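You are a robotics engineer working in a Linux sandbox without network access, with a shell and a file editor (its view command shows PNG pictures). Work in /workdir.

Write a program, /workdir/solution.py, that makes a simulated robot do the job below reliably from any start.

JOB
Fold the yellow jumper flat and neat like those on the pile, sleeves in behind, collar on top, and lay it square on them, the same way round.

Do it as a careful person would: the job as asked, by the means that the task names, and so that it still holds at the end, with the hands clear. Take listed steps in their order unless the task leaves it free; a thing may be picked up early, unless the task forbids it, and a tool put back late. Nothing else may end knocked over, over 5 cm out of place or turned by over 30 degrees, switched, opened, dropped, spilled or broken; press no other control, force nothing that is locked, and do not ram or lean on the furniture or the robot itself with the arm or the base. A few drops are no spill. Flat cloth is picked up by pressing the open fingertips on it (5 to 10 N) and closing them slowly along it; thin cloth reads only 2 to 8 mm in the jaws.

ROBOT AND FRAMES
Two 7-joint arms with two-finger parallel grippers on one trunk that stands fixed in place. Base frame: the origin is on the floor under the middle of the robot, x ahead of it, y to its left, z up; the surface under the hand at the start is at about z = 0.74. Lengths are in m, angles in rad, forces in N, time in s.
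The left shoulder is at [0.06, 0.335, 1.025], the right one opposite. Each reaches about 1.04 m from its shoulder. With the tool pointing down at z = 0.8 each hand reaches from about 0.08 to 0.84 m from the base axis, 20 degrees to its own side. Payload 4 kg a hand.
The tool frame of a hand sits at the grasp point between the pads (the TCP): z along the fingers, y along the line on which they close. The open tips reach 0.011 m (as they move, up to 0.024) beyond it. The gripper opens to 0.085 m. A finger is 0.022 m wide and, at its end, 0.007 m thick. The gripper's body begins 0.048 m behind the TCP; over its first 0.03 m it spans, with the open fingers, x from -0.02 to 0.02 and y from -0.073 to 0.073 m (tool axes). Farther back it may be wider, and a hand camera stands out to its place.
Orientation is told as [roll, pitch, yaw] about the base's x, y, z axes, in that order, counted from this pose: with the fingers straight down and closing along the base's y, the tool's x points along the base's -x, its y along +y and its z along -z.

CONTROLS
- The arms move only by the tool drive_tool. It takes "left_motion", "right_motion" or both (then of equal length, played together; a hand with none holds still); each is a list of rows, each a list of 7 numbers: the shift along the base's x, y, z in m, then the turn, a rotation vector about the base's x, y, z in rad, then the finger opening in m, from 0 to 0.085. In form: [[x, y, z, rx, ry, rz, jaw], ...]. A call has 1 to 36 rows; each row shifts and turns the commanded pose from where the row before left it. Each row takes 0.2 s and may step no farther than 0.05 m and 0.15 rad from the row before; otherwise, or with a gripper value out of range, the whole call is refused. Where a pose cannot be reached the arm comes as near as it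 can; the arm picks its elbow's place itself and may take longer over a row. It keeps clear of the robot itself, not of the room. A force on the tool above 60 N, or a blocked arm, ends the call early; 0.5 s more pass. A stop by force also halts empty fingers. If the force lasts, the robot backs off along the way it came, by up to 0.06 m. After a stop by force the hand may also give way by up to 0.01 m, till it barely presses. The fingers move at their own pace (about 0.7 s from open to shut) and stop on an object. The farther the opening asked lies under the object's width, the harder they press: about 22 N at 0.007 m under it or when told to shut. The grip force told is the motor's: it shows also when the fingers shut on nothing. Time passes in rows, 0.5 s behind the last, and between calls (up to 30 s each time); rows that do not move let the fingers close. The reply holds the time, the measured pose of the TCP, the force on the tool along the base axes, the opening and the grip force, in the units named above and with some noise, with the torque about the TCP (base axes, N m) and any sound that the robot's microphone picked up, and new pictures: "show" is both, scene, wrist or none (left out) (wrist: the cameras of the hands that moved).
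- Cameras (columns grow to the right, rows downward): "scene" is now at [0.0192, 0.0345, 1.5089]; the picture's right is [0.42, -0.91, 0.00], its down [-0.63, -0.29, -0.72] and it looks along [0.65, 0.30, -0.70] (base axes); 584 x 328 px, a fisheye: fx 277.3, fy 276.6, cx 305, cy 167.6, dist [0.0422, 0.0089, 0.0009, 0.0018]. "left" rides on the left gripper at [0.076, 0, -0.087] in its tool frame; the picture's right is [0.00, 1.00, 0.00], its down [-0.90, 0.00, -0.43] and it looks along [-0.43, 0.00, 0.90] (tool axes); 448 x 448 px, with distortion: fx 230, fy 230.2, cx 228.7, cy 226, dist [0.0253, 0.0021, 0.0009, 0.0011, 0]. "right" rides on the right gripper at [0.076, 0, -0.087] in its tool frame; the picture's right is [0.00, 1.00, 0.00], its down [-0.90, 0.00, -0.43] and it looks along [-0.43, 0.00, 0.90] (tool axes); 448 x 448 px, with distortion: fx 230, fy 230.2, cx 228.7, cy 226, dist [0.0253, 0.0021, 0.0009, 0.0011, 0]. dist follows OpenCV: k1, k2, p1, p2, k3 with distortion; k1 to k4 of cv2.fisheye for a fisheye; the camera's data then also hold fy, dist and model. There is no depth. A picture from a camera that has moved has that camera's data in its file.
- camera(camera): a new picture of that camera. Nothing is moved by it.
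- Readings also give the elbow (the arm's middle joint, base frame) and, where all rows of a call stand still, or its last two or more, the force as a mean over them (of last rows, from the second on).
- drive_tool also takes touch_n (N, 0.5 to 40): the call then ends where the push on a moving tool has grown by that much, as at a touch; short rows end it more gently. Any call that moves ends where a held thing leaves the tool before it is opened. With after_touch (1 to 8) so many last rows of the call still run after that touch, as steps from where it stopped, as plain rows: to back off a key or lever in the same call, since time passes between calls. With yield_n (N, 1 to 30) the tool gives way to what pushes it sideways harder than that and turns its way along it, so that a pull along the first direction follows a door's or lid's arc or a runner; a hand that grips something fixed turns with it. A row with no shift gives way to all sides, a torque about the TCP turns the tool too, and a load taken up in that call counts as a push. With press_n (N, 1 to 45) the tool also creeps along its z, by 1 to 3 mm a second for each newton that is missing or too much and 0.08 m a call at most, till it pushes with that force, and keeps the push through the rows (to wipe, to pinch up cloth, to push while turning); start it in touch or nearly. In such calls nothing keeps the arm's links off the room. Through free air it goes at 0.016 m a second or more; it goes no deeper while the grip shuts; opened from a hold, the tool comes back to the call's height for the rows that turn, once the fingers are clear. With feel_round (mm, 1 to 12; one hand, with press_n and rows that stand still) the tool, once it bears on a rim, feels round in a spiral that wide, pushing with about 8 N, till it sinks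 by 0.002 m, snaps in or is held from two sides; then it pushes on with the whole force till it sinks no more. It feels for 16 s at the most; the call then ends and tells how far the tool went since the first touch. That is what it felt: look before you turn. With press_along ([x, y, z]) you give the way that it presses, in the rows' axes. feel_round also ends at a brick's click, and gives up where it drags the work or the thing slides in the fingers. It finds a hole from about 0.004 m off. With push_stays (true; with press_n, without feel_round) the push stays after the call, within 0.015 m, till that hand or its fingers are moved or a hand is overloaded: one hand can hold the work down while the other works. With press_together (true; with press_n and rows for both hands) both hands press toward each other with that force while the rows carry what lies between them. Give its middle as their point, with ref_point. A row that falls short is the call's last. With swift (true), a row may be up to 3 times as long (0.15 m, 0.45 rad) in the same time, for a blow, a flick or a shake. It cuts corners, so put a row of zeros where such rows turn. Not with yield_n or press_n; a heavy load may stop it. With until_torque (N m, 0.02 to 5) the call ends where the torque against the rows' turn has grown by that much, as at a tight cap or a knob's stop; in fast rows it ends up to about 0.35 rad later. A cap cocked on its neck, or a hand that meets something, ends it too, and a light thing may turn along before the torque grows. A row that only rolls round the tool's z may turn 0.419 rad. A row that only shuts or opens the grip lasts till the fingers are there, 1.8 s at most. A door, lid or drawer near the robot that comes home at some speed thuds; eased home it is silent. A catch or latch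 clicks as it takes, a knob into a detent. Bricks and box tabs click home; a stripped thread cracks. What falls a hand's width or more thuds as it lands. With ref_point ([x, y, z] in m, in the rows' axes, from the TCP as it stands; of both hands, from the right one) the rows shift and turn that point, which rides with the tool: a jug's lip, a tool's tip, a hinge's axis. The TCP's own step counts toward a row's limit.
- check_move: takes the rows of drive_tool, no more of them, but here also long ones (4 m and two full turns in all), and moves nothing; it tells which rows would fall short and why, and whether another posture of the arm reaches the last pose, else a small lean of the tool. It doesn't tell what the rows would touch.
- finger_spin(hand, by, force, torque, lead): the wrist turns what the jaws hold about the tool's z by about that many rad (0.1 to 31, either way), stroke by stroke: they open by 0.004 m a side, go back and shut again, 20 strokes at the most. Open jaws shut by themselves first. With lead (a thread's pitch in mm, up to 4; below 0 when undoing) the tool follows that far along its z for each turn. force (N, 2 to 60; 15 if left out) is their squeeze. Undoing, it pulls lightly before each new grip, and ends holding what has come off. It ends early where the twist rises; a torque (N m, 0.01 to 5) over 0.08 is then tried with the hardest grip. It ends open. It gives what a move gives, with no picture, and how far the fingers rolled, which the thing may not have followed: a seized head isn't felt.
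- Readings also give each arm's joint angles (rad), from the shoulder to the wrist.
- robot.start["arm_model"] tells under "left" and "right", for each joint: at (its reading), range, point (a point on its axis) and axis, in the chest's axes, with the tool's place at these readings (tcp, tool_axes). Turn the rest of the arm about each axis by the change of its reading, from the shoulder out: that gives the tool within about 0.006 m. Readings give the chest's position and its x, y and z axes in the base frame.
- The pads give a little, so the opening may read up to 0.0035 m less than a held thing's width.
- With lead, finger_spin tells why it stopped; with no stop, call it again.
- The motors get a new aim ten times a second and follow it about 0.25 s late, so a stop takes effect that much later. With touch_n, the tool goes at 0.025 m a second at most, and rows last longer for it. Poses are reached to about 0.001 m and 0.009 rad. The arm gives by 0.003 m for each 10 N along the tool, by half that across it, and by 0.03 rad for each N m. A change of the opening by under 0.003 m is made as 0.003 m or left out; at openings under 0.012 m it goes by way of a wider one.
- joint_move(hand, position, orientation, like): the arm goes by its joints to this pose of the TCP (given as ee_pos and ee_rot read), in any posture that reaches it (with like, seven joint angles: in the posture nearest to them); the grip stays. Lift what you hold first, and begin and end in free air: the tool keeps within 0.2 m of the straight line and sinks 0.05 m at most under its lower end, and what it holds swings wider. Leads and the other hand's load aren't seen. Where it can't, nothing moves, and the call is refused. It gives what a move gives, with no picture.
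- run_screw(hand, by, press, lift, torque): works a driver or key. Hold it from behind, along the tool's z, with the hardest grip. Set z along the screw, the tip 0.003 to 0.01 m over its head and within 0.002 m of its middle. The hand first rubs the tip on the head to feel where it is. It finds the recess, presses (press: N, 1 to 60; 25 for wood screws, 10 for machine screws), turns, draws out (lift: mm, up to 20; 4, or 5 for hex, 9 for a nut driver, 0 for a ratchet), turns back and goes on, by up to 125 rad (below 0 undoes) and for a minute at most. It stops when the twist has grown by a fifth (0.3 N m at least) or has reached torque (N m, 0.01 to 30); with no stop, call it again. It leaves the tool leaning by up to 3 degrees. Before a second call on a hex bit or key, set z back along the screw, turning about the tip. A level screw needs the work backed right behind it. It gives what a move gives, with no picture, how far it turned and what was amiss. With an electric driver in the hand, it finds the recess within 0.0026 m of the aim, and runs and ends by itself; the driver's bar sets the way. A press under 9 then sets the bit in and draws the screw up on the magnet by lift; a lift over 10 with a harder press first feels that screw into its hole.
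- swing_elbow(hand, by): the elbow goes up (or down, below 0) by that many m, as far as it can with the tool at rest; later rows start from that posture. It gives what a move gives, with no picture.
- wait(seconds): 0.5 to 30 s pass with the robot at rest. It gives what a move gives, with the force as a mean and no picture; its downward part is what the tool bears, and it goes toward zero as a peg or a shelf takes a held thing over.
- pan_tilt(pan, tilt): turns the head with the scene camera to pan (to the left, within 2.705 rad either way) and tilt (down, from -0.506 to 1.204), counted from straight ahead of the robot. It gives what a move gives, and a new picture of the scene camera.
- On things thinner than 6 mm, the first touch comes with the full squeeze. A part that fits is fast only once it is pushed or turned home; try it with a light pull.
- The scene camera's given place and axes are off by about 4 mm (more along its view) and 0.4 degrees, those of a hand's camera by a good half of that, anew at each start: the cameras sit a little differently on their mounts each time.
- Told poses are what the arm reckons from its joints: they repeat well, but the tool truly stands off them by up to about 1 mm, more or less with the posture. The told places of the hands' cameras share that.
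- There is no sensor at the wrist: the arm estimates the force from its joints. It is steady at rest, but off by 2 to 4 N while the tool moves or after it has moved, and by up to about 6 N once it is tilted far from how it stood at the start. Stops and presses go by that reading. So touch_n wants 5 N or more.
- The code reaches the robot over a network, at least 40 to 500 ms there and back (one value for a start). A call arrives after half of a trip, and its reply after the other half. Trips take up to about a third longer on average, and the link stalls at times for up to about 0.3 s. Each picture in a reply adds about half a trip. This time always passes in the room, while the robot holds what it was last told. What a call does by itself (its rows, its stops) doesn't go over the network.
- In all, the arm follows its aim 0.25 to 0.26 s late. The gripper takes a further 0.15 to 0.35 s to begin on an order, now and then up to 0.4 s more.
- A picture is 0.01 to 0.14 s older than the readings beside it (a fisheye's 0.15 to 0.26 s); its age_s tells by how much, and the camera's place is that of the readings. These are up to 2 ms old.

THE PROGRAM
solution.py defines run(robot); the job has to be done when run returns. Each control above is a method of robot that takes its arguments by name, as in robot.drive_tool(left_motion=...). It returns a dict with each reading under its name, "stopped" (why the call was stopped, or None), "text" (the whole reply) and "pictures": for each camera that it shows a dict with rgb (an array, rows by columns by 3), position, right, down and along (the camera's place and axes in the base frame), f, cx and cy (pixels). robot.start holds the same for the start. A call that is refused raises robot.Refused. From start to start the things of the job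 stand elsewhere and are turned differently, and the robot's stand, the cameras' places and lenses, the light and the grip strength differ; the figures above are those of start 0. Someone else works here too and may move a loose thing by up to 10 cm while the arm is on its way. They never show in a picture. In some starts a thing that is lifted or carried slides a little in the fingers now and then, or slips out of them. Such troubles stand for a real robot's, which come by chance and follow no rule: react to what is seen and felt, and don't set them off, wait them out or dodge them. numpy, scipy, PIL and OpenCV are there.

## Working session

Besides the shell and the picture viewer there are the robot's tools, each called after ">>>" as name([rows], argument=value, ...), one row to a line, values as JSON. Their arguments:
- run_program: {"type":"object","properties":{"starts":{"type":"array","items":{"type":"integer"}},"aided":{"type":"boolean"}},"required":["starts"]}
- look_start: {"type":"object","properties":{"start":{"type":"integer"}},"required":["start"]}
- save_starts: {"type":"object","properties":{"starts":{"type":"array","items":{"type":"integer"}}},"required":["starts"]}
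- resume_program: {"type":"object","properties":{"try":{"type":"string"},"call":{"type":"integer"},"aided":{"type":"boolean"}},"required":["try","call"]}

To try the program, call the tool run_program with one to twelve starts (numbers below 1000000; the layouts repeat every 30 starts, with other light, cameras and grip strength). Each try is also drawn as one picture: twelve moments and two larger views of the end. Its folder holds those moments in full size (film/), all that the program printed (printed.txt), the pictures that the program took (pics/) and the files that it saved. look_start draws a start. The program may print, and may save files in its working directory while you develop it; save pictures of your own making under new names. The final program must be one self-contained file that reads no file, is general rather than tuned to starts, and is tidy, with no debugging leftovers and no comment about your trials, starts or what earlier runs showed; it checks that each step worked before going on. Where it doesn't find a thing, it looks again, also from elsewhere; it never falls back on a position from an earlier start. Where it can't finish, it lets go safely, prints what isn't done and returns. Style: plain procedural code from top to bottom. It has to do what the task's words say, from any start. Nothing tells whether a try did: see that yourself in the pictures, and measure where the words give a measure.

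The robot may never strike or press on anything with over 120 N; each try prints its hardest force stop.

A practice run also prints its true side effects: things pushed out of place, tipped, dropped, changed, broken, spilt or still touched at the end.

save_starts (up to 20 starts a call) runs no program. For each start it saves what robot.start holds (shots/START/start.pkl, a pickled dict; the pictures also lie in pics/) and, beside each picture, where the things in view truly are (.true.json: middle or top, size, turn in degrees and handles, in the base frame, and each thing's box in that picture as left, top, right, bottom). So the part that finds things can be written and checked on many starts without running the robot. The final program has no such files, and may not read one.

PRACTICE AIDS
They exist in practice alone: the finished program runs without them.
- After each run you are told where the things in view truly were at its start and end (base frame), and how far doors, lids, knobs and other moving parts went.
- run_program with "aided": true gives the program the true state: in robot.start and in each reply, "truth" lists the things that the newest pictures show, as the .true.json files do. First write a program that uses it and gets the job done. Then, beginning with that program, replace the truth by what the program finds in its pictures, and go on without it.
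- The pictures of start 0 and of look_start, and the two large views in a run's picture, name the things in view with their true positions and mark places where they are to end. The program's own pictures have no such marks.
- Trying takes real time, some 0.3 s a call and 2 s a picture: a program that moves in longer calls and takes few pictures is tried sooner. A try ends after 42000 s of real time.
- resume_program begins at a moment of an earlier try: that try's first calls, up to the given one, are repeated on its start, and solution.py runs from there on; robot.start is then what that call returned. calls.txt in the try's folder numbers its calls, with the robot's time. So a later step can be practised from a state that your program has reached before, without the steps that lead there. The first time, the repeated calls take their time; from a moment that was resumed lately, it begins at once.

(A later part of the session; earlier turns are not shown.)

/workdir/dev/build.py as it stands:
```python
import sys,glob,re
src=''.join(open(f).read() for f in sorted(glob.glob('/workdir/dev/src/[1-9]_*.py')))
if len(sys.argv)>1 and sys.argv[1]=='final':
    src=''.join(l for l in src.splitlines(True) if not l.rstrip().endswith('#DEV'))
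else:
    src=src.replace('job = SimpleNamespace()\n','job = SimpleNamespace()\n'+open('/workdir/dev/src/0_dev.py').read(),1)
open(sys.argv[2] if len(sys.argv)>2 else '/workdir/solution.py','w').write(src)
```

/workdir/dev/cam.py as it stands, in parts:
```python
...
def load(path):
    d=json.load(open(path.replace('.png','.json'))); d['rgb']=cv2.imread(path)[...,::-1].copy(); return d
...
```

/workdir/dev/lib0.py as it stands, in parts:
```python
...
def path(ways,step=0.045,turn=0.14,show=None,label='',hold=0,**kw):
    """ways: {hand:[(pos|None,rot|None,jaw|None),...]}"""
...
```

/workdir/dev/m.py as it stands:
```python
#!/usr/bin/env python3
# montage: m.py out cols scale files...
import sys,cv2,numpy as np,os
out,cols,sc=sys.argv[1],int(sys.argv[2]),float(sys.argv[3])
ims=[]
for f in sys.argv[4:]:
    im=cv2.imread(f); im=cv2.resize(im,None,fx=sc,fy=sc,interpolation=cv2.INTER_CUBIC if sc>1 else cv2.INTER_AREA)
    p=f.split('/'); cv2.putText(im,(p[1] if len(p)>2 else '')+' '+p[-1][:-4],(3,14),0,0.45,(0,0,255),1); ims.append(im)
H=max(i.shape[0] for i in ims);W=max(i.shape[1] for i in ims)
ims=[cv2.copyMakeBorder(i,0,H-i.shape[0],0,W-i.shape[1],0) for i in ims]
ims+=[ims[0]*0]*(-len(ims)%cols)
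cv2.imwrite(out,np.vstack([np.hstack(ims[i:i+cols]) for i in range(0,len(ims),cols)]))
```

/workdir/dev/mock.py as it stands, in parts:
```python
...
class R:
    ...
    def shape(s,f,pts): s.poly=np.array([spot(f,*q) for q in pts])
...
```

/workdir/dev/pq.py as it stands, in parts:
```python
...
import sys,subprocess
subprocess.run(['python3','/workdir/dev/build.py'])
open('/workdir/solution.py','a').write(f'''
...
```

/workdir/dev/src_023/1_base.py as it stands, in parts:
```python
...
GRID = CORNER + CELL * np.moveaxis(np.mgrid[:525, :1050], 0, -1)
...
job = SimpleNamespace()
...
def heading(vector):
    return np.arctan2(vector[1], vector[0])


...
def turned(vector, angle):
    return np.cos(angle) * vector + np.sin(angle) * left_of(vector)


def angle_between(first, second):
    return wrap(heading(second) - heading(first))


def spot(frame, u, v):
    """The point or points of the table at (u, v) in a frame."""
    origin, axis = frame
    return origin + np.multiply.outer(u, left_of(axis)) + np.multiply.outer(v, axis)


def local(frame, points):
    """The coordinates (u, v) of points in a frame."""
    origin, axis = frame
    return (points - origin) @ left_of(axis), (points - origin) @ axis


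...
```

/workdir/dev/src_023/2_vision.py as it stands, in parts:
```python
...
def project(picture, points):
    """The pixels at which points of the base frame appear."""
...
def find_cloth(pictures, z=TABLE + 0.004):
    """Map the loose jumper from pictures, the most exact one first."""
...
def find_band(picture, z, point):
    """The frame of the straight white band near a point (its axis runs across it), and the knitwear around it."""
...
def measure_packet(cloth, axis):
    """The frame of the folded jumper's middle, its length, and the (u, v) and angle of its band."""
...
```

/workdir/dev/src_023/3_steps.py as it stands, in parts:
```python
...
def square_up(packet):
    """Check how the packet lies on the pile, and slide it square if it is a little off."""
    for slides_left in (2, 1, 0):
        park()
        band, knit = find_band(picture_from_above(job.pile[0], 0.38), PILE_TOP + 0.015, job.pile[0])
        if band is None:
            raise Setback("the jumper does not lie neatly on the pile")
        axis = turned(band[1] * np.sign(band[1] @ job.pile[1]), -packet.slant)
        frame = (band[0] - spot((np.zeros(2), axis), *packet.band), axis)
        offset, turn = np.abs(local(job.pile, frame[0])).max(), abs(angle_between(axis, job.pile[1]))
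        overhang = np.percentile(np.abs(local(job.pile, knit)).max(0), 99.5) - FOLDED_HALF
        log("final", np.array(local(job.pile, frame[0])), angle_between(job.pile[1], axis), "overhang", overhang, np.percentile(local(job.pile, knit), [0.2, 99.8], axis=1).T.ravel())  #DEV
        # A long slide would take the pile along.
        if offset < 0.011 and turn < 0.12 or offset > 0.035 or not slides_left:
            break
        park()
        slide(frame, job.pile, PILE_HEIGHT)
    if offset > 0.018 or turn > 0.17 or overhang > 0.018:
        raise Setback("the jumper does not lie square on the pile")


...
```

```bash
cd /workdir; cat > dev/fin.py <<'EOF'
#!/usr/bin/env python3
# fin.py run start:x,y,yaw ... : last picture rectified in the true pile frame, with measures
import sys,glob,cv2,numpy as np; sys.path.insert(0,'/workdir/dev'); import cam
run=sys.argv[1]; ims=[]; half=.135; px=380
for a in sys.argv[2:]:
    s,r=a.split(':'); x,y,yaw=map(float,r.split(',')); f=sorted(glob.glob(f'runs/{run}_start{s}/pics/*.png'))[-1]; p=cam.load(f)
    ax=np.array([np.cos(np.radians(yaw+90)),np.sin(np.radians(yaw+90))]); lf=np.array([-ax[1],ax[0]])
    t=np.linspace(half,-half,px); V,U=np.meshgrid(t,t,indexing='ij'); P=np.array([x,y])+V[...,None]*ax+U[...,None]*lf
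    uv=cam.project(p,np.dstack([P,V*0+.806])).astype(np.float32); rgb=cv2.remap(p['rgb'],uv[...,0],uv[...,1],cv2.INTER_CUBIC)
    R,G,B=np.moveaxis(cv2.GaussianBlur(rgb.astype(np.float32),(0,0),1.5),-1,0); m=((R>1.0*G)&(R>60)).astype(np.uint8)
    m=cv2.morphologyEx(m,cv2.MORPH_CLOSE,np.ones((15,15))); n,l=cv2.connectedComponents(m); m=l==l[px//2,px//2]
    e=1000*np.r_[np.percentile(U[m],[0.1,99.9]),np.percentile(V[m],[0.1,99.9])]
    print(s,'u %.0f..%.0f v %.0f..%.0f'%tuple(e),'size %.0f x %.0f'%(e[1]-e[0],e[3]-e[2]))
    im=cv2.convertScaleAbs(rgb[...,::-1].copy(),alpha=140/max(np.median(rgb[...,1]),60)); k=lambda x:int((half-x)/2/half*(px-1))
    for w,c in ((.085,(255,0,0)),(.11,(0,0,255))):
        for q in (-w,w):
            for j in range(k(w),k(-w),10): cv2.line(im,(k(q),j),(k(q),j+2),c,1); cv2.line(im,(j,k(q)),(j+2,k(q)),c,1)
    cv2.putText(im,s,(4,14),0,.5,(0,0,255),1); ims.append(im)
ims+=[ims[0]*0]*(-len(ims)%4); cv2.imwrite('/tmp/c.png',np.vstack([np.hstack(ims[i:i+4]) for i in range(0,len(ims),4)]))
EOF
python3 dev/fin.py 023 180:.539,.082,-74 182:.63,-.343,-100 184:.536,-.083,-91 187:.595,-.391,-77 189:.374,.22,-93 191:.449,-.005,-91 194:.74,.49,95 196:.505,-.406,-87 200:.487,.026,-55 205:.536,-.478,-59 207:.516,-.029,-86 209:.553,-.028,-70
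```

```text
180 u -97..92 v -87..97 size 188 x 183
182 u -99..91 v -92..92 size 189 x 183
184 u -81..98 v -91..88 size 179 x 179
187 u -97..89 v -90..95 size 186 x 185
189 u -84..94 v -92..82 size 177 x 175
191 u -89..94 v -91..90 size 182 x 181
194 u -80..107 v -84..94 size 187 x 179
196 u -99..84 v -94..94 size 183 x 188
200 u -100..85 v -87..97 size 185 x 183
205 u -89..97 v -92..83 size 185 x 175
207 u -87..97 v -84..93 size 183 x 177
209 u -87..88 v -86..88 size 175 x 174
```

View /tmp/c.png

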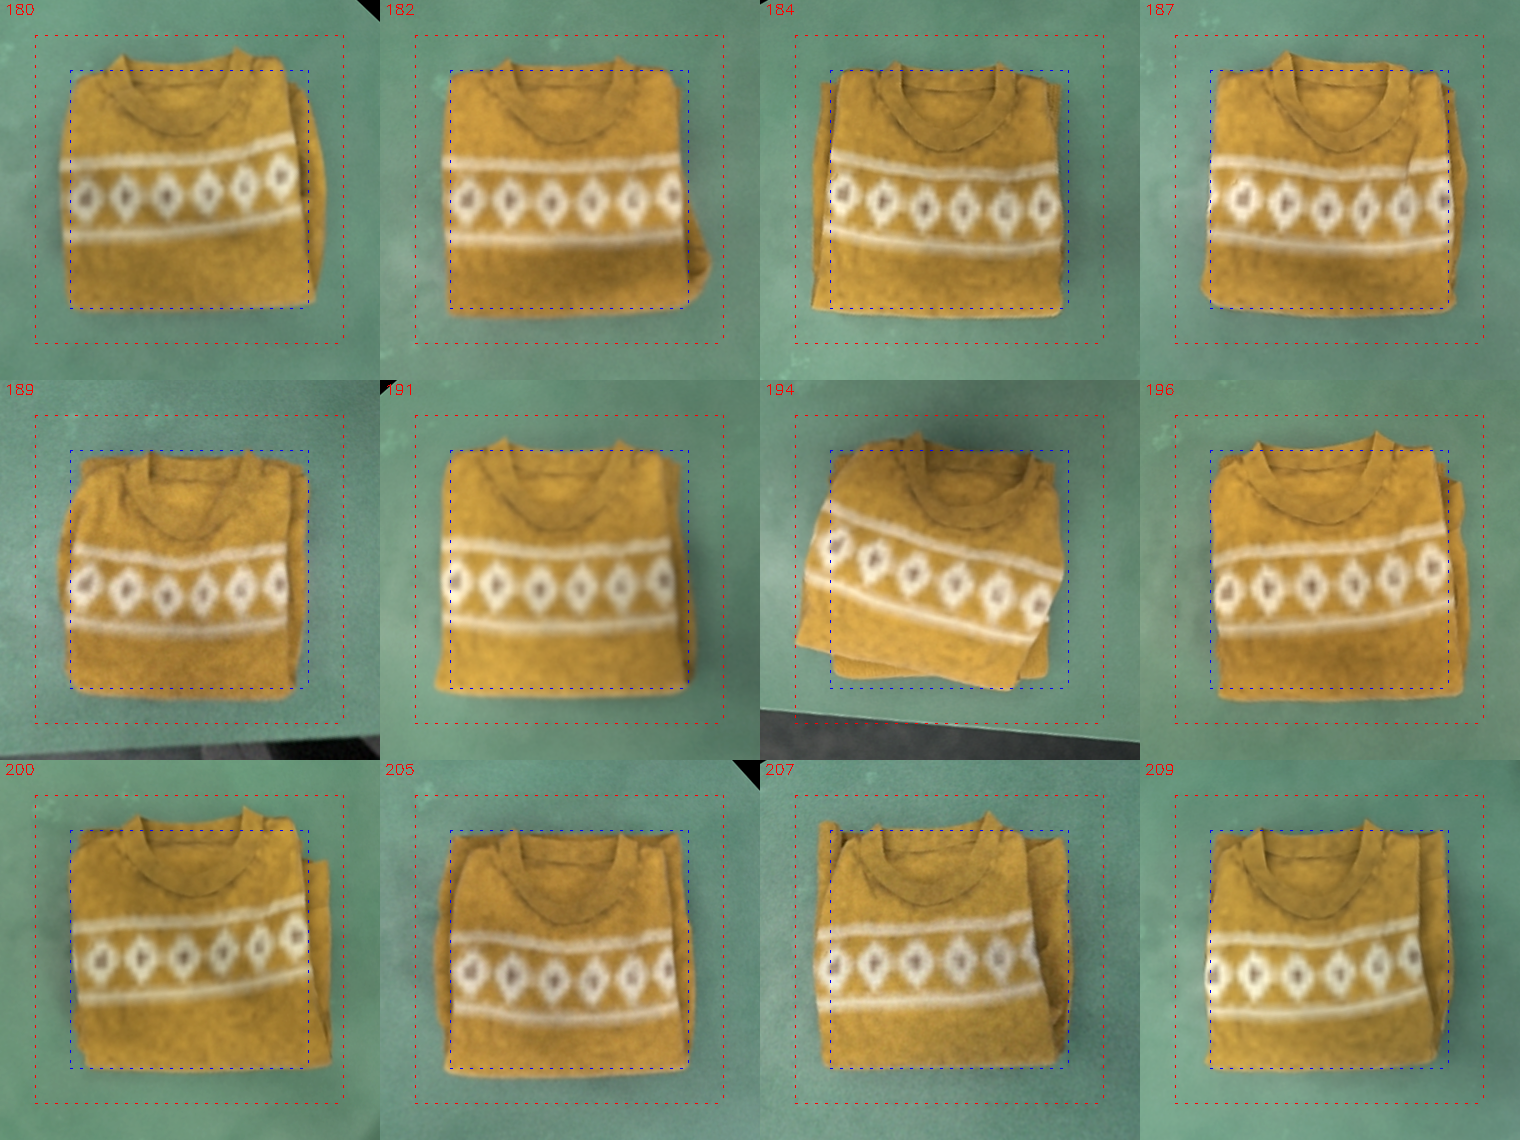

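```bash
cd /workdir; ls runs/023_start194/pics/*.png | tail -16 | xargs -n1 basename | tr '\n' ' '; tail -32 runs/023_start194/calls.txt | tr '\n' ';'; cat > /tmp/x.py <<'EOF'
import sys,glob,numpy as np; sys.path.insert(0,'/workdir/dev'); sys.path.insert(0,'/workdir'); import cam, solution as S
S.job.table=np.ones(S.GRID.shape[:2],bool)
fs=sorted(glob.glob('/workdir/runs/023_start194/pics/*.png'))
for f in fs[-16:]:
    p=cam.load(f)
    if p['model']=='fisheye': continue
    for k in ('position','right','down','along'): p[k]=np.array(p[k])
    b,k=S.find_band(p,S.PILE_TOP+0.015,np.array([.74,.49]))
    print(f[-14:],np.round(p['position'],2),b and (np.round(b[0],3),round(np.degrees(S.heading(b[1]))%180,1)))
EOF
python3 /tmp/x.py; python3 dev/m.py /tmp/c.png 4 0.8 $(ls runs/023_start194/pics/*.png | tail -12)
```

```text
152_left.png 154_left.png 162_right.png 173_scene.png 174_scene.png 175_left.png 177_left.png 179_left.png 179_right.png 185_left.png 185_right.png 191_left.png 199_left.png 207_left.png 212_left.png 220_left.png 157 408.4 s drive_tool;158 413.4 s drive_tool;159 419.3 s drive_tool;160 422.8 s drive_tool;161 424.3 s drive_tool;162 425.3 s drive_tool;163 426.8 s drive_tool;164 427.7 s drive_tool;165 428.6 s drive_tool;166 430.3 s drive_tool;167 431.2 s drive_tool;168 432.8 s drive_tool;169 434.3 s drive_tool;170 435.3 s drive_tool;171 436.2 s drive_tool;172 437.1 s drive_tool;173 438.8 s drive_tool;174 439.7 s drive_tool;175 443.4 s drive_tool;176 444.8 s drive_tool;177 445.7 s drive_tool;178 446.6 s drive_tool;179 448.2 s drive_tool;180 450.4 s drive_tool;181 451.9 s drive_tool;182 452.9 s drive_tool;183 453.8 s drive_tool;184 454.8 s drive_tool;185 456.3 s drive_tool;186 460.2 s drive_tool;187 462.7 s drive_tool;188 465.4 s drive_tool;s/152_left.png [0.51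 0.   1.16] None
s/154_left.png [ 0.69 -0.02  0.9 ] None
/162_right.png [0.69 0.   0.9 ] None
s/175_left.png [0.42 0.01 1.04] None
s/177_left.png [0.74 0.48 1.12] (array([0.753, 0.485]), np.float64(5.5))
s/179_left.png [0.45 0.08 0.9 ] None
/179_right.png [ 0.43 -0.08  0.9 ] None
s/185_left.png [0.5  0.07 0.9 ] None
/185_right.png [ 0.49 -0.09  0.9 ] None
s/191_left.png [0.85 0.52 0.97] None
s/199_left.png [0.86 0.47 0.97] None
s/207_left.png [0.76 0.49 0.97] (array([0.755, 0.483]), np.float64(171.4))
s/212_left.png [0.75 0.58 0.97] (array([0.763, 0.486]), np.float64(8.3))
s/220_left.png [0.74 0.48 1.12] (array([0.748, 0.477]), np.float64(169.5))
```

View /tmp/c.png

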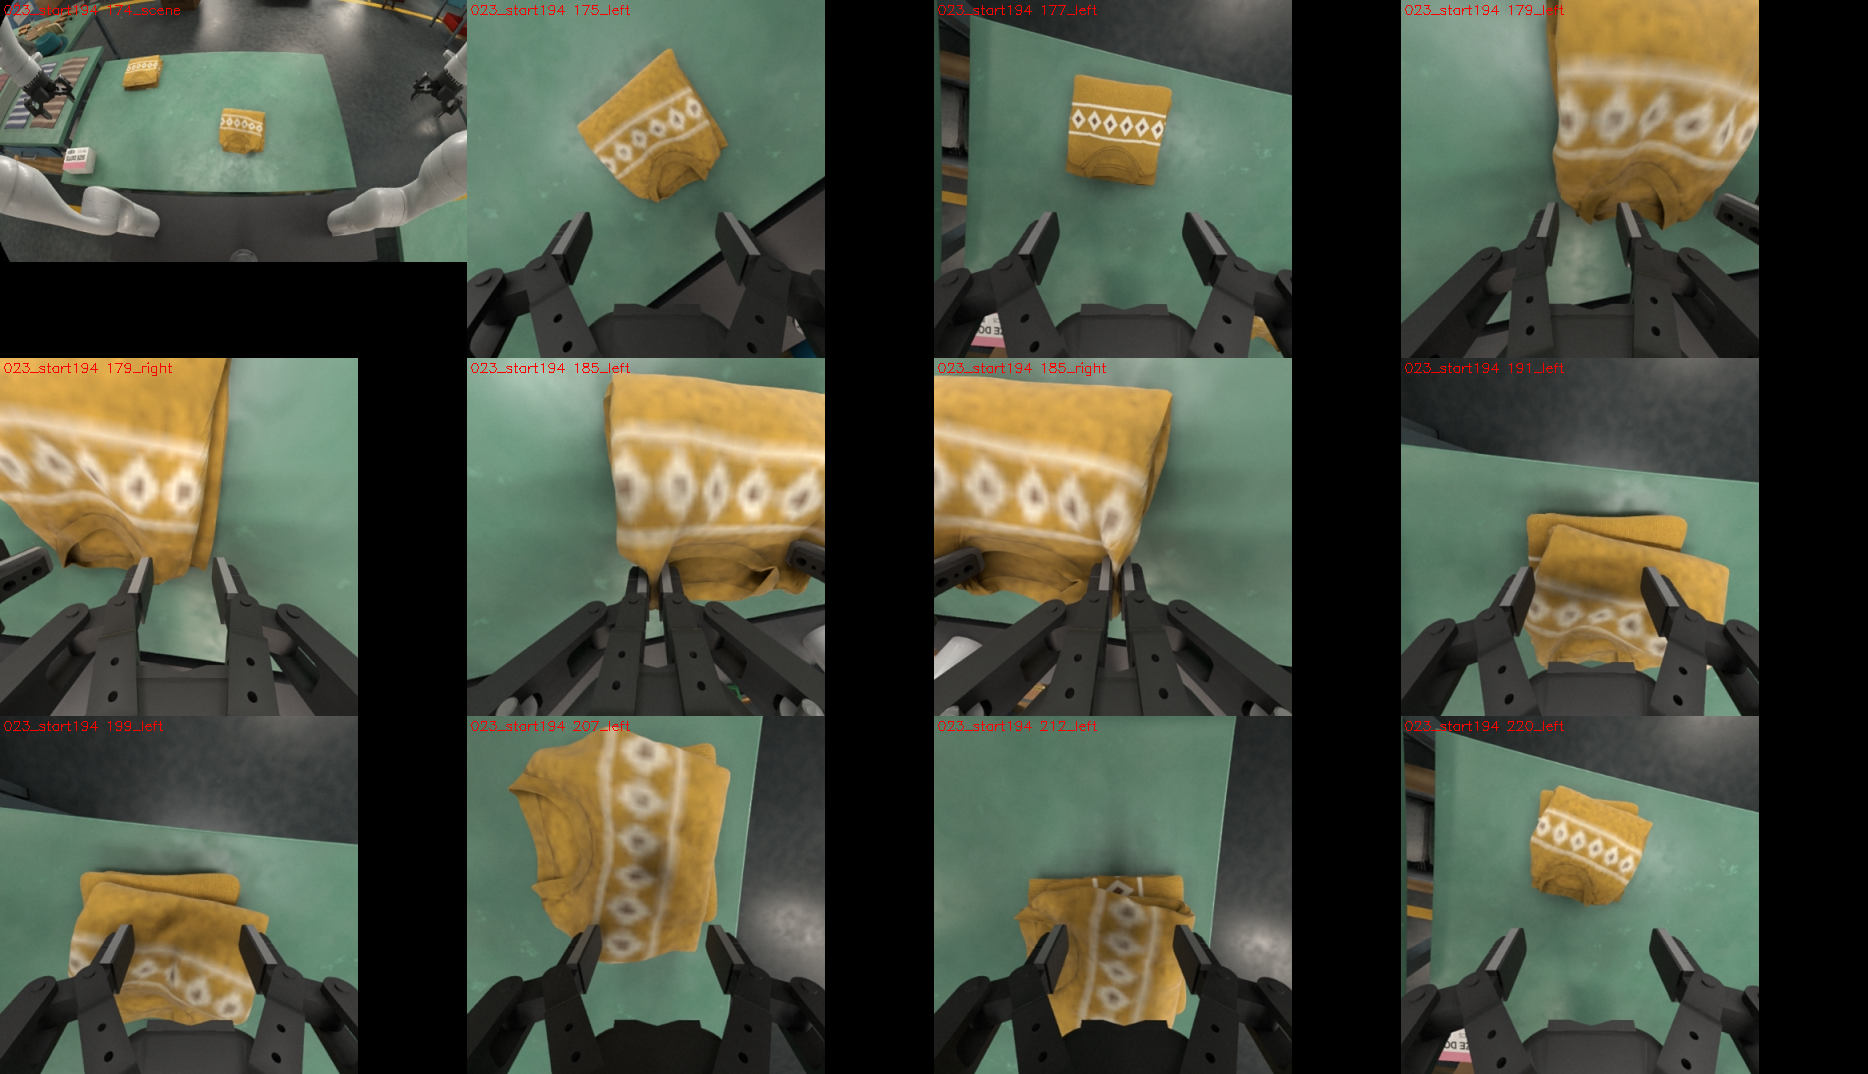

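```bash
cd /workdir; cat > /tmp/x.py <<'EOF'
import sys,glob,numpy as np; sys.path.insert(0,'/workdir/dev'); sys.path.insert(0,'/workdir'); import cam, solution as S
S.job.table=np.ones(S.GRID.shape[:2],bool)
def L(n):
    p=cam.load(f'/workdir/runs/023_start194/pics/{n}.png')
    for k in ('position','right','down','along'): p[k]=np.array(p[k])
    return p
b,k=S.find_band(L('177_left'),S.PILE_TOP,np.array([.74,.49])); ax=b[1]*np.sign(-b[1][0]); S.job.pile=(b[0]+0.016*ax,ax); print(S.job.pile)
c=S.find_cloth([L('175_left'),L('174_scene')],S.TABLE+0.012); pk=S.measure_packet(c,np.array([-1.,0])); print(pk)
band,knit=S.find_band(L('220_left'),S.PILE_TOP+0.015,S.job.pile[0])
axis=S.turned(band[1]*np.sign(band[1]@ax),-pk.slant); fr=(band[0]-S.spot((np.zeros(2),axis),*pk.band),axis)
print(S.local(S.job.pile,fr[0]),S.angle_between(ax,axis),np.percentile(np.abs(S.local(S.job.pile,knit)).max(0),99.5)-0.085)
EOF
python3 /tmp/x.py; for d in runs/015_start134 runs/014*14 runs/014*104; do [ -f $d/log.txt ] && { echo $d; grep -E "^(lay |final|packet|lay_on_pile|pile)" $d/log.txt | sed 's/array//g' | cut -c1-330 | tail -8; }; done
```

```text
(array([0.73813339, 0.48348577]), array([-0.99541357, -0.09566515]))
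namespace(frame=(array([0.40747621, 0.00288956]), array([-0.99765789,  0.06840122])), length=np.float64(0.17584765962430451), band=array([-0.00133141, -0.01535334]), slant=np.float64(-0.1697916511238695))
(np.float64(0.007484151524683944), np.float64(0.006673613089339217)) -0.10904844606953645 0.012199239437094583
runs/015_start134
pile (([0.744, 0.489]), ([-0.996, -0.088]))
packet (([0.416, 0.006]), ([-0.998,  0.067])) [0.185 0.174] fill 0.9779 (([ 0.004, -0.012]), np.float64(-0.04402756381514772))
pile (([0.745, 0.491]), ([-0.996, -0.088]))
lay 0.015 0.0 0.1551
lay_on_pile t=478.0 real=3466  | l [0.753 0.565 0.968] err 0.003 F[0, -6, 2] gap 6.7/19 j[-0.5, 1.1, -0.7, 0.5, 0.5, 1.5, 0.2] | r [0.752 0.411 0.958] err 0.016 F[-2, 7, 1] gap 7.2/18 j[0.8, 1.4, -0.2, 0.6, 0.0, -0.3, -0.5]
lay_on_pile t=480.4 real=3508  | l [0.698 0.563 0.826] err 0.003 F[1, -8, 4] gap 6.7/19 j[-0.6, 1.2, -0.7, 0.6, 0.5, 1.4, 0.1] | r [0.689 0.404 0.842] err 0.014 F[0, 8, -1] gap 7.2/19 j[0.8, 1.3, -0.2, 0.7, -0.1, 0.0, -0.5]
final [0.    0.014] -0.1776 overhang 0.0104 [-0.097  0.095 -0.08   0.087]
final [-0.003  0.005] -0.067 overhang 0.0101 [-0.097  0.091 -0.082  0.083]
runs/014_start114
pile (([ 0.661, -0.322]), ([0.844, 0.537]))
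runs/014_start104
pile (([0.742, 0.489]), ([-0.997, -0.081]))
pile (([0.742, 0.489]), ([-0.997, -0.08 ]))
pile (([0.742, 0.489]), ([-0.997, -0.078]))
pile (([0.742, 0.489]), ([-0.997, -0.078]))
```

```bash
cd /workdir/dev; python3 - <<'EOF'
p='src/3_steps.py'; s=open(p).read()
for a,b in [('''        axis = turned(band[1] * np.sign(band[1] @ job.pile[1]), -packet.slant)
''','''        # The packet's direction is taken halfway between that of its band and that of its outline.
        axis = turned(band[1] * np.sign(band[1] @ job.pile[1]), -packet.slant / 2)
'''),('''    if offset > 0.018 or turn > 0.17 or overhang > 0.018:''','''    if offset > 0.018 or turn > 0.15 or overhang > 0.018:''')]:
    assert s.count(a)==1; s=s.replace(a,b)
open(p,'w').write(s)
EOF
python3 build.py dev /workdir/dev/sol.py; timeout 400 python3 mock.py 14 1 2>&1 | tail -6; python3 build.py final; cp -r src src_024; cp ../solution.py final_024.py; diff final_023.py final_024.py
```

```text
The jumper lies folded on the pile.
real 11
14 t 330 held 104 far {'fold_in_half.hover': 0.731, 'pat_down.hover': 0.736} near {'slide0': 0.13, 'pat_down.press_on pile': -0.012, 'pat_down pile': -0.012}
The jumper lies folded on the pile.
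real 22
1 t 340 held 104 far {} near {'slide0': 0.17, 'pat_down.press_on pile': -0.012, 'pat_down pile': -0.012}
1361c1361,1362
<         axis = turned(band[1] * np.sign(band[1] @ job.pile[1]), -packet.slant)
---
>         # The packet's direction is taken halfway between that of its band and that of its outline.
>         axis = turned(band[1] * np.sign(band[1] @ job.pile[1]), -packet.slant / 2)
1370c1371
<     if offset > 0.018 or turn > 0.17 or overhang > 0.018:
---
>     if offset > 0.018 or turn > 0.15 or overhang > 0.018:
```

>>> run_program(starts=[211,213,215,216,218,223,224,225,227,232,236,254])

```text
start 211: the program ran to its end; ended at 993 s after 391 calls; force stops 0; side effects: none; picture: runs/024_start211/film.png
truly, at the start (base frame, m): yellow jumper middle [0.569, 0.179, 0.764], its own corners (two of the hem, then the upper outer ends) [[0.61, 0.268, 0.745], [0.63, 0.071, 0.743], [0.581, 0.131, 0.748], [0.516, 0.19, 0.743]], the middle of its top edge [0.639, 0.183, 0.741], 20% lying open; folded yellow jumper middle [0.511, -0.242, 0.778], turned -87.0 degrees; folded yellow jumper middle [0.516, -0.234, 0.753], turned -90.0 degrees
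truly, at the end (base frame, m): yellow jumper middle [0.496, -0.232, 0.804], its own corners (two of the hem, then the upper outer ends) [[0.537, -0.261, 0.802], [0.549, -0.169, 0.804], [0.54, -0.245, 0.796], [0.53, -0.21, 0.796]], the middle of its top edge [0.6, -0.238, 0.793], 23% lying open; scarf middle [0.558, -0.65, 0.803], its own corners [[0.786, -0.757, 0.803], [0.792, -0.569, 0.803], [0.334, -0.549, 0.803], [0.328, -0.737, 0.803]], 100% lying open; folded yellow jumper middle [0.512, -0.242, 0.778], turned -87.0 degrees
Setback: a cuff does not show
Setback: a cuff does not show
Setback: a cuff does not show
Setback: a fold did not work
The jumper lies folded on the pile.

start 213: the program ran to its end; ended at 534 s after 218 calls; force stops 0; side effects: none; picture: runs/024_start213/film.png
truly, at the start (base frame, m): yellow jumper middle [0.499, 0.392, 0.764], its own corners (two of the hem, then the upper outer ends) [[0.509, 0.489, 0.745], [0.59, 0.309, 0.743], [0.525, 0.35, 0.748], [0.444, 0.385, 0.743]], the middle of its top edge [0.563, 0.418, 0.741], 20% lying open; folded yellow jumper middle [0.515, 0.145, 0.778], turned -77.0 degrees; folded yellow jumper middle [0.516, 0.166, 0.753], turned -80.0 degrees
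truly, at the end (base frame, m): yellow jumper middle [0.502, 0.137, 0.805], its own corners (two of the hem, then the upper outer ends) [[0.545, 0.077, 0.806], [0.556, 0.186, 0.8], [0.568, 0.141, 0.801], [0.515, 0.206, 0.804]], the middle of its top edge [0.604, 0.163, 0.793], 23% lying open; scarf middle [0.508, -0.4, 0.803], its own corners [[0.736, -0.507, 0.803], [0.742, -0.319, 0.803], [0.284, -0.299, 0.803], [0.278, -0.487, 0.803]], 100% lying open
While parking: a hand did not get where it was sent
The jumper lies folded on the pile.

start 215: the program ran to its end; ended at 449 s after 186 calls; force stops 0; side effects: none; picture: runs/024_start215/film.png
truly, at the start (base frame, m): yellow jumper middle [0.666, 0.269, 0.764], its own corners (two of the hem, then the upper outer ends) [[0.654, 0.172, 0.745], [0.577, 0.354, 0.743], [0.641, 0.311, 0.749], [0.721, 0.275, 0.743]], the middle of its top edge [0.601, 0.244, 0.741], 20% lying open; folded yellow jumper middle [0.604, 0.484, 0.778], turned 70.0 degrees; folded yellow jumper middle [0.6, 0.48, 0.753], turned 67.0 degrees
truly, at the end (base frame, m): yellow jumper middle [0.617, 0.488, 0.805], its own corners (two of the hem, then the upper outer ends) [[0.596, 0.545, 0.796], [0.566, 0.481, 0.8], [0.571, 0.536, 0.796], [0.546, 0.485, 0.803]], the middle of its top edge [0.521, 0.537, 0.787], 22% lying open; sealed box of size dots middle [0.27, 0.77, 0.77], turned 95.0 degrees; folded yellow jumper middle [0.604, 0.484, 0.778], turned 70.0 degrees; folded yellow jumper middle [0.6, 0.48, 0.753], turned 67.0 degrees
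The jumper lies folded on the pile.

start 216: the program ran to its end; ended at 505 s after 189 calls; force stops 0; side effects: none; picture: runs/024_start216/film.png
truly, at the start (base frame, m): yellow jumper middle [0.471, 0.032, 0.764], its own corners (two of the hem, then the upper outer ends) [[0.469, 0.13, 0.745], [0.572, -0.039, 0.743], [0.502, -0.006, 0.749], [0.418, 0.018, 0.743]], the middle of its top edge [0.532, 0.066, 0.741], 20% lying open; folded yellow jumper middle [0.471, -0.343, 0.778], turned -113.0 degrees; folded yellow jumper middle [0.474, -0.339, 0.753], turned -116.0 degrees
truly, at the end (base frame, m): yellow jumper middle [0.456, -0.333, 0.804], its own corners (two of the hem, then the upper outer ends) [[0.476, -0.391, 0.797], [0.504, -0.311, 0.799], [0.488, -0.377, 0.795], [0.523, -0.316, 0.796]], the middle of its top edge [0.552, -0.387, 0.793], 24% lying open; scarf middle [0.458, -0.85, 0.803], its own corners [[0.687, -0.957, 0.803], [0.693, -0.769, 0.803], [0.234, -0.749, 0.803], [0.228, -0.937, 0.803]], 100% lying open
The jumper lies folded on the pile.

start 218: the program ran to its end; ended at 506 s after 207 calls; force stops 0; side effects: none; picture: runs/024_start218/film.png
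truly, at the start (base frame, m): yellow jumper middle [0.636, 0.342, 0.764], its own corners (two of the hem, then the upper outer ends) [[0.645, 0.439, 0.745], [0.728, 0.26, 0.743], [0.662, 0.301, 0.748], [0.582, 0.335, 0.743]], the middle of its top edge [0.7, 0.369, 0.741], 20% lying open; folded yellow jumper middle [0.576, -0.051, 0.778], turned -61.0 degrees; folded yellow jumper middle [0.575, -0.033, 0.753], turned -64.0 degrees
truly, at the end (base frame, m): yellow jumper middle [0.56, -0.056, 0.805], its own corners (two of the hem, then the upper outer ends) [[0.621, -0.079, 0.802], [0.592, 0.005, 0.796], [0.629, -0.046, 0.796], [0.544, 0.015, 0.805]], the middle of its top edge [0.647, 0.003, 0.79], 23% lying open; scarf middle [0.608, -0.5, 0.803], its own corners [[0.836, -0.607, 0.803], [0.842, -0.419, 0.803], [0.384, -0.399, 0.803], [0.378, -0.587, 0.803]], 100% lying open
The jumper lies folded on the pile.

start 223: the program ran to its end; ended at 531 s after 208 calls; force stops 0; side effects: none; picture: runs/024_start223/film.png
truly, at the start (base frame, m): yellow jumper middle [0.53, 0.35, 0.764], its own corners (two of the hem, then the upper outer ends) [[0.503, 0.444, 0.745], [0.646, 0.307, 0.743], [0.57, 0.321, 0.749], [0.483, 0.323, 0.743]], the middle of its top edge [0.58, 0.399, 0.741], 20% lying open; folded yellow jumper middle [0.451, 0.055, 0.778], turned -97.0 degrees; folded yellow jumper middle [0.459, 0.061, 0.753], turned -100.0 degrees
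truly, at the end (base frame, m): yellow jumper middle [0.435, 0.063, 0.806], its own corners (two of the hem, then the upper outer ends) [[0.457, 0.042, 0.8], [0.502, 0.095, 0.801], [0.483, 0.017, 0.811], [0.431, 0.063, 0.809]], the middle of its top edge [0.533, 0.055, 0.796], 21% lying open; scarf middle [0.508, -0.5, 0.803], its own corners [[0.736, -0.607, 0.803], [0.742, -0.419, 0.803], [0.284, -0.399, 0.803], [0.278, -0.587, 0.803]], 100% lying open
While parking: a hand did not get where it was sent
The jumper lies folded on the pile.

start 224: the program ran to its end; ended at 514 s after 206 calls; force stops 0; side effects: none; picture: runs/024_start224/film.png
truly, at the start (base frame, m): yellow jumper middle [0.644, 0.158, 0.764], its own corners (two of the hem, then the upper outer ends) [[0.644, 0.06, 0.745], [0.544, 0.231, 0.743], [0.613, 0.197, 0.749], [0.697, 0.171, 0.743]], the middle of its top edge [0.582, 0.125, 0.741], 20% lying open; folded yellow jumper middle [0.74, 0.49, 0.778], turned 95.0 degrees; folded yellow jumper middle [0.737, 0.479, 0.753], turned 93.0 degrees; sealed box of size dots middle [0.27, 0.67, 0.77], turned 95.0 degrees
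truly, at the end (base frame, m): yellow jumper middle [0.756, 0.494, 0.806], its own corners (two of the hem, then the upper outer ends) [[0.711, 0.537, 0.801], [0.721, 0.444, 0.801], [0.701, 0.542, 0.8], [0.699, 0.484, 0.801]], the middle of its top edge [0.654, 0.513, 0.794], 21% lying open; scarf middle [0.643, 0.95, 0.803], its own corners [[0.414, 1.057, 0.803], [0.408, 0.869, 0.803], [0.866, 0.849, 0.803], [0.872, 1.037, 0.803]], 100% lying open; sealed box of size dots middle [0.27, 0.67, 0.77], turned 95.0 degrees
The jumper lies folded on the pile.

start 225: the program ran to its end; ended at 604 s after 225 calls; force stops 0; side effects: none; picture: runs/024_start225/film.png
truly, at the start (base frame, m): yellow jumper middle [0.577, 0.363, 0.764], its own corners (two of the hem, then the upper outer ends) [[0.608, 0.455, 0.745], [0.648, 0.262, 0.743], [0.594, 0.316, 0.748], [0.523, 0.368, 0.743]], the middle of its top edge [0.646, 0.374, 0.741], 20% lying open; folded yellow jumper middle [0.571, 0.061, 0.778], turned -72.0 degrees; folded yellow jumper middle [0.572, 0.082, 0.753], turned -75.0 degrees
truly, at the end (base frame, m): yellow jumper middle [0.554, 0.056, 0.805], its own corners (two of the hem, then the upper outer ends) [[0.598, 0.035, 0.796], [0.59, 0.087, 0.797], [0.631, 0.059, 0.796], [0.574, 0.145, 0.81]], the middle of its top edge [0.657, 0.091, 0.792], 22% lying open; scarf middle [0.558, -0.5, 0.803], its own corners [[0.786, -0.607, 0.803], [0.792, -0.419, 0.803], [0.334, -0.399, 0.803], [0.328, -0.587, 0.803]], 100% lying open
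While parking: a hand did not get where it was sent
The jumper lies folded on the pile.

start 227: the program ran to its end; ended at 450 s after 183 calls; force stops 0; side effects: none; picture: runs/024_start227/film.png
truly, at the start (base frame, m): yellow jumper middle [0.619, -0.091, 0.764], its own corners (two of the hem, then the upper outer ends) [[0.642, -0.186, 0.745], [0.505, -0.044, 0.743], [0.58, -0.06, 0.749], [0.667, -0.066, 0.743]], the middle of its top edge [0.567, -0.138, 0.741], 20% lying open; folded yellow jumper middle [0.691, 0.31, 0.778], turned 86.0 degrees; folded yellow jumper middle [0.683, 0.303, 0.753], turned 83.0 degrees
truly, at the end (base frame, m): yellow jumper middle [0.712, 0.308, 0.806], its own corners (two of the hem, then the upper outer ends) [[0.673, 0.373, 0.802], [0.669, 0.28, 0.798], [0.676, 0.351, 0.802], [0.662, 0.27, 0.797]], the middle of its top edge [0.616, 0.316, 0.796], 21% lying open; sealed box of size dots middle [0.27, 0.47, 0.77], turned 95.0 degrees
The jumper lies folded on the pile.

start 232: the program ran to its end; ended at 485 s after 197 calls; force stops 0; side effects: none; picture: runs/024_start232/film.png
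truly, at the start (base frame, m): yellow jumper middle [0.408, -0.068, 0.764], its own corners (two of the hem, then the upper outer ends) [[0.433, 0.027, 0.745], [0.486, -0.164, 0.743], [0.427, -0.113, 0.749], [0.353, -0.066, 0.743]], the middle of its top edge [0.476, -0.052, 0.741], 20% lying open; folded yellow jumper middle [0.385, -0.313, 0.778], turned -82.0 degrees; folded yellow jumper middle [0.387, -0.299, 0.753], turned -85.0 degrees
truly, at the end (base frame, m): yellow jumper middle [0.369, -0.313, 0.805], its own corners (two of the hem, then the upper outer ends) [[0.416, -0.366, 0.801], [0.411, -0.276, 0.801], [0.434, -0.34, 0.799], [0.396, -0.24, 0.799]], the middle of its top edge [0.479, -0.309, 0.791], 22% lying open; scarf middle [0.458, -0.85, 0.803], its own corners [[0.687, -0.957, 0.803], [0.693, -0.769, 0.803], [0.234, -0.749, 0.803], [0.228, -0.937, 0.803]], 100% lying open
The jumper lies folded on the pile.

start 236: the program ran to its end; ended at 524 s after 200 calls; force stops 0; side effects: none; picture: runs/024_start236/film.png
truly, at the start (base frame, m): yellow jumper middle [0.593, 0.351, 0.764], its own corners (two of the hem, then the upper outer ends) [[0.587, 0.449, 0.745], [0.697, 0.284, 0.743], [0.626, 0.314, 0.749], [0.541, 0.335, 0.743]], the middle of its top edge [0.653, 0.388, 0.741], 20% lying open; folded yellow jumper middle [0.575, -0.008, 0.778], turned -107.0 degrees; folded yellow jumper middle [0.58, -0.003, 0.753], turned -110.0 degrees
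truly, at the end (base frame, m): yellow jumper middle [0.563, 0.006, 0.804], its own corners (two of the hem, then the upper outer ends) [[0.602, -0.048, 0.799], [0.624, 0.03, 0.8], [0.602, -0.025, 0.796], [0.612, 0.031, 0.8]], the middle of its top edge [0.662, -0.024, 0.793], 23% lying open; scarf middle [0.558, -0.5, 0.803], its own corners [[0.786, -0.607, 0.803], [0.792, -0.419, 0.803], [0.334, -0.399, 0.803], [0.328, -0.587, 0.803]], 100% lying open
The jumper lies folded on the pile.

start 254: the program ran to its end; ended at 519 s after 201 calls; force stops 0; side effects: none; picture: runs/024_start254/film.png
truly, at the start (base frame, m): yellow jumper middle [0.644, 0.158, 0.764], its own corners (two of the hem, then the upper outer ends) [[0.644, 0.06, 0.745], [0.544, 0.231, 0.743], [0.613, 0.197, 0.749], [0.697, 0.171, 0.743]], the middle of its top edge [0.582, 0.125, 0.741], 20% lying open; folded yellow jumper middle [0.74, 0.49, 0.778], turned 95.0 degrees; folded yellow jumper middle [0.737, 0.479, 0.753], turned 93.0 degrees; sealed box of size dots middle [0.27, 0.67, 0.77], turned 95.0 degrees
truly, at the end (base frame, m): yellow jumper middle [0.755, 0.482, 0.806], its own corners (two of the hem, then the upper outer ends) [[0.717, 0.538, 0.8], [0.721, 0.465, 0.807], [0.683, 0.494, 0.8], [0.733, 0.415, 0.802]], the middle of its top edge [0.653, 0.482, 0.787], 21% lying open; scarf middle [0.643, 0.95, 0.803], its own corners [[0.414, 1.057, 0.803], [0.408, 0.869, 0.803], [0.866, 0.849, 0.803], [0.872, 1.037, 0.803]], 100% lying open; sealed box of size dots middle [0.27, 0.67, 0.77], turned 95.0 degrees
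The jumper lies folded on the pile.
```

```bash
cd /workdir; cmp solution.py dev/final_024.py && echo same; python3 dev/fin.py 024 211:.512,-.242,-87 213:.515,.145,-77 215:.604,.484,70 216:.471,-.343,-113 218:.576,-.051,-61 223:.451,.055,-97 224:.74,.49,95 225:.571,.061,-72 227:.691,.31,86 232:.385,-.313,-82 236:.575,-.008,-107 254:.74,.49,95
```

```text
same
211 u -78..104 v -90..94 size 182 x 185
213 u -89..89 v -82..94 size 179 x 176
215 u -98..80 v -84..99 size 178 x 182
216 u -88..99 v -91..91 size 187 x 182
218 u -92..87 v -88..89 size 179 x 177
223 u -89..87 v -89..89 size 175 x 178
224 u -89..106 v -91..80 size 194 x 171
225 u -87..92 v -93..86 size 180 x 179
227 u -87..90 v -94..80 size 177 x 174
232 u -79..100 v -88..97 size 180 x 185
236 u -84..101 v -92..90 size 185 x 182
254 u -87..93 v -89..90 size 180 x 179
```

View /tmp/c.png

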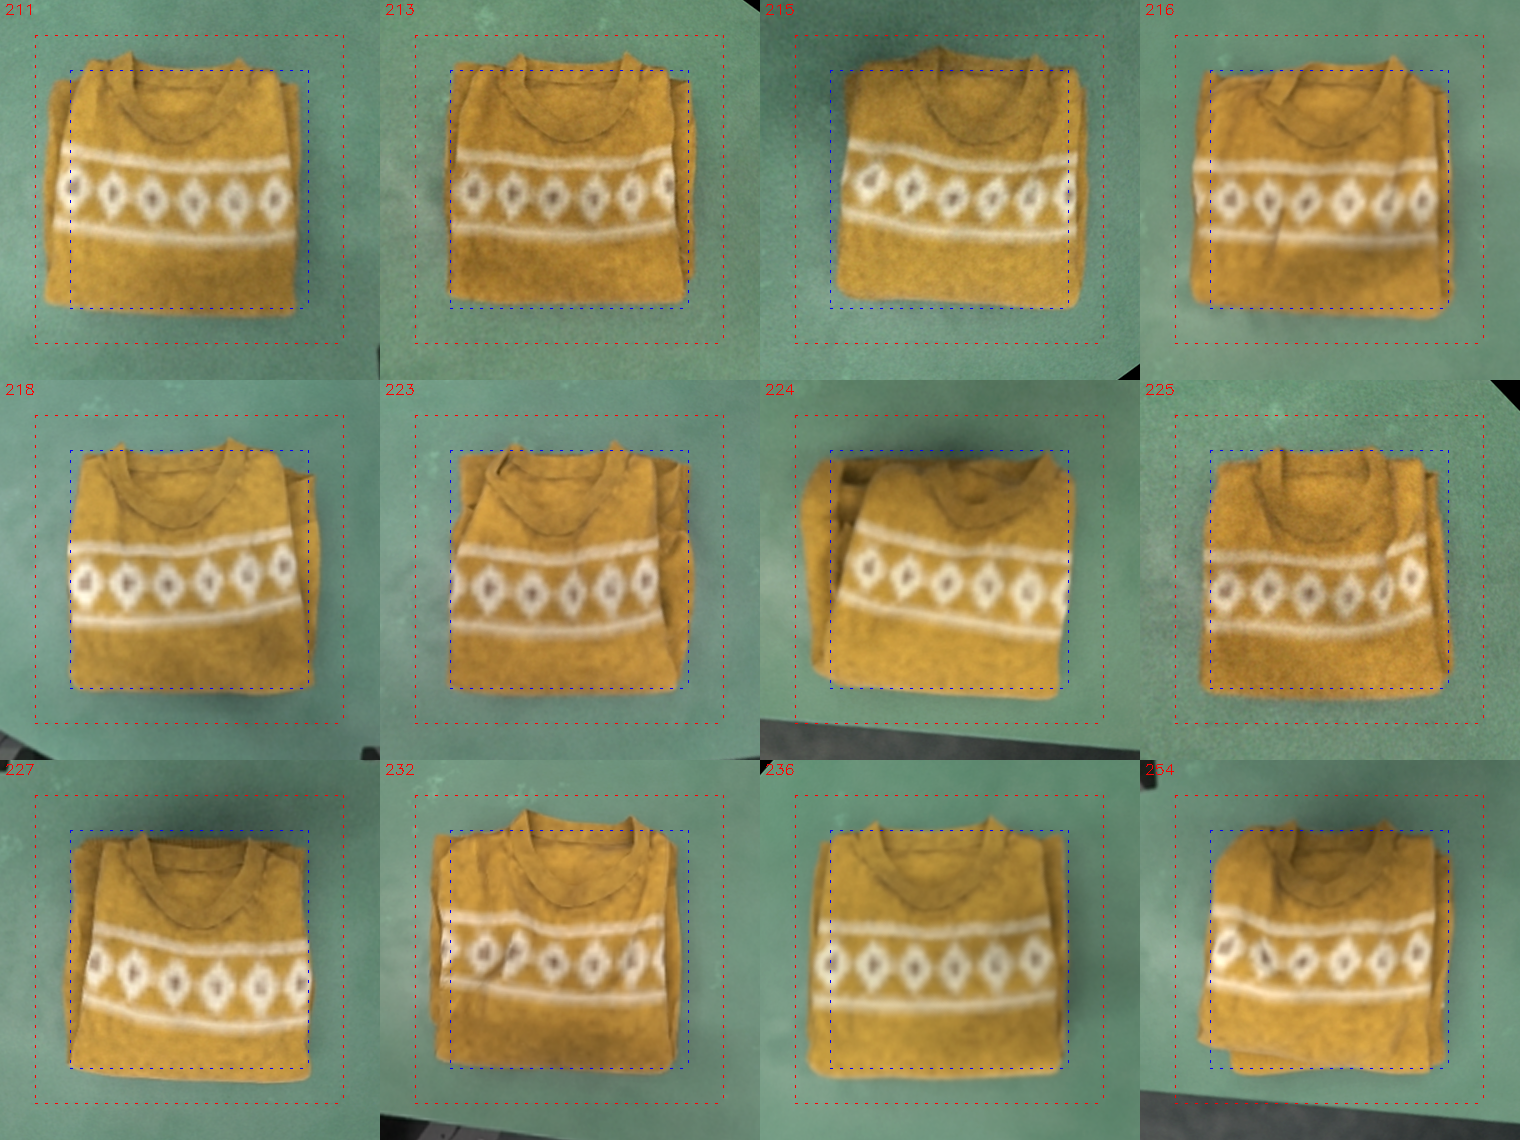

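```bash
cd /workdir; ls runs/024_start224/pics/*.png | tail -15 | xargs -n1 basename | tr '\n' ' '; python3 dev/m.py /tmp/c.png 5 0.7 $(ls runs/024_start224/pics/*.png | tail -14 | grep -v scene | sed -n '1p;5,20p' | head -10) $(ls runs/024_start254/pics/*.png | tail -14 | grep -v scene | sed -n '1p;5,20p' | head -10); ls runs/024_start211/pics/*.png | head -52 | xargs -n1 basename | tr '\n' ' '
```

```text
180_scene.png 181_scene.png 182_left.png 184_left.png 186_left.png 186_right.png 192_left.png 192_right.png 198_left.png 204_left.png 212_left.png 221_left.png 229_left.png 232_left.png 238_left.png 000_left.png 000_right.png 000_scene.png 006_scene.png 007_scene.png 008_right.png 011_scene.png 012_scene.png 013_left.png 016_right.png 028_scene.png 029_scene.png 030_left.png 044_scene.png 045_scene.png 046_right.png 058_scene.png 059_scene.png 060_left.png 063_left.png 063_right.png 074_scene.png 075_scene.png 076_left.png 078_left.png 089_scene.png 090_scene.png 091_right.png 104_scene.png 105_scene.png 106_left.png 108_left.png 108_right.png 118_scene.png 119_scene.png 120_left.png 122_left.png 133_scene.png 134_scene.png 135_right.png 144_scene.png 145_scene.png 146_left.png 148_left.png 148_right.png 157_scene.png 158_scene.png 159_left.png 161_left.png 169_scene.png 170_scene.png 171_left.png 
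```

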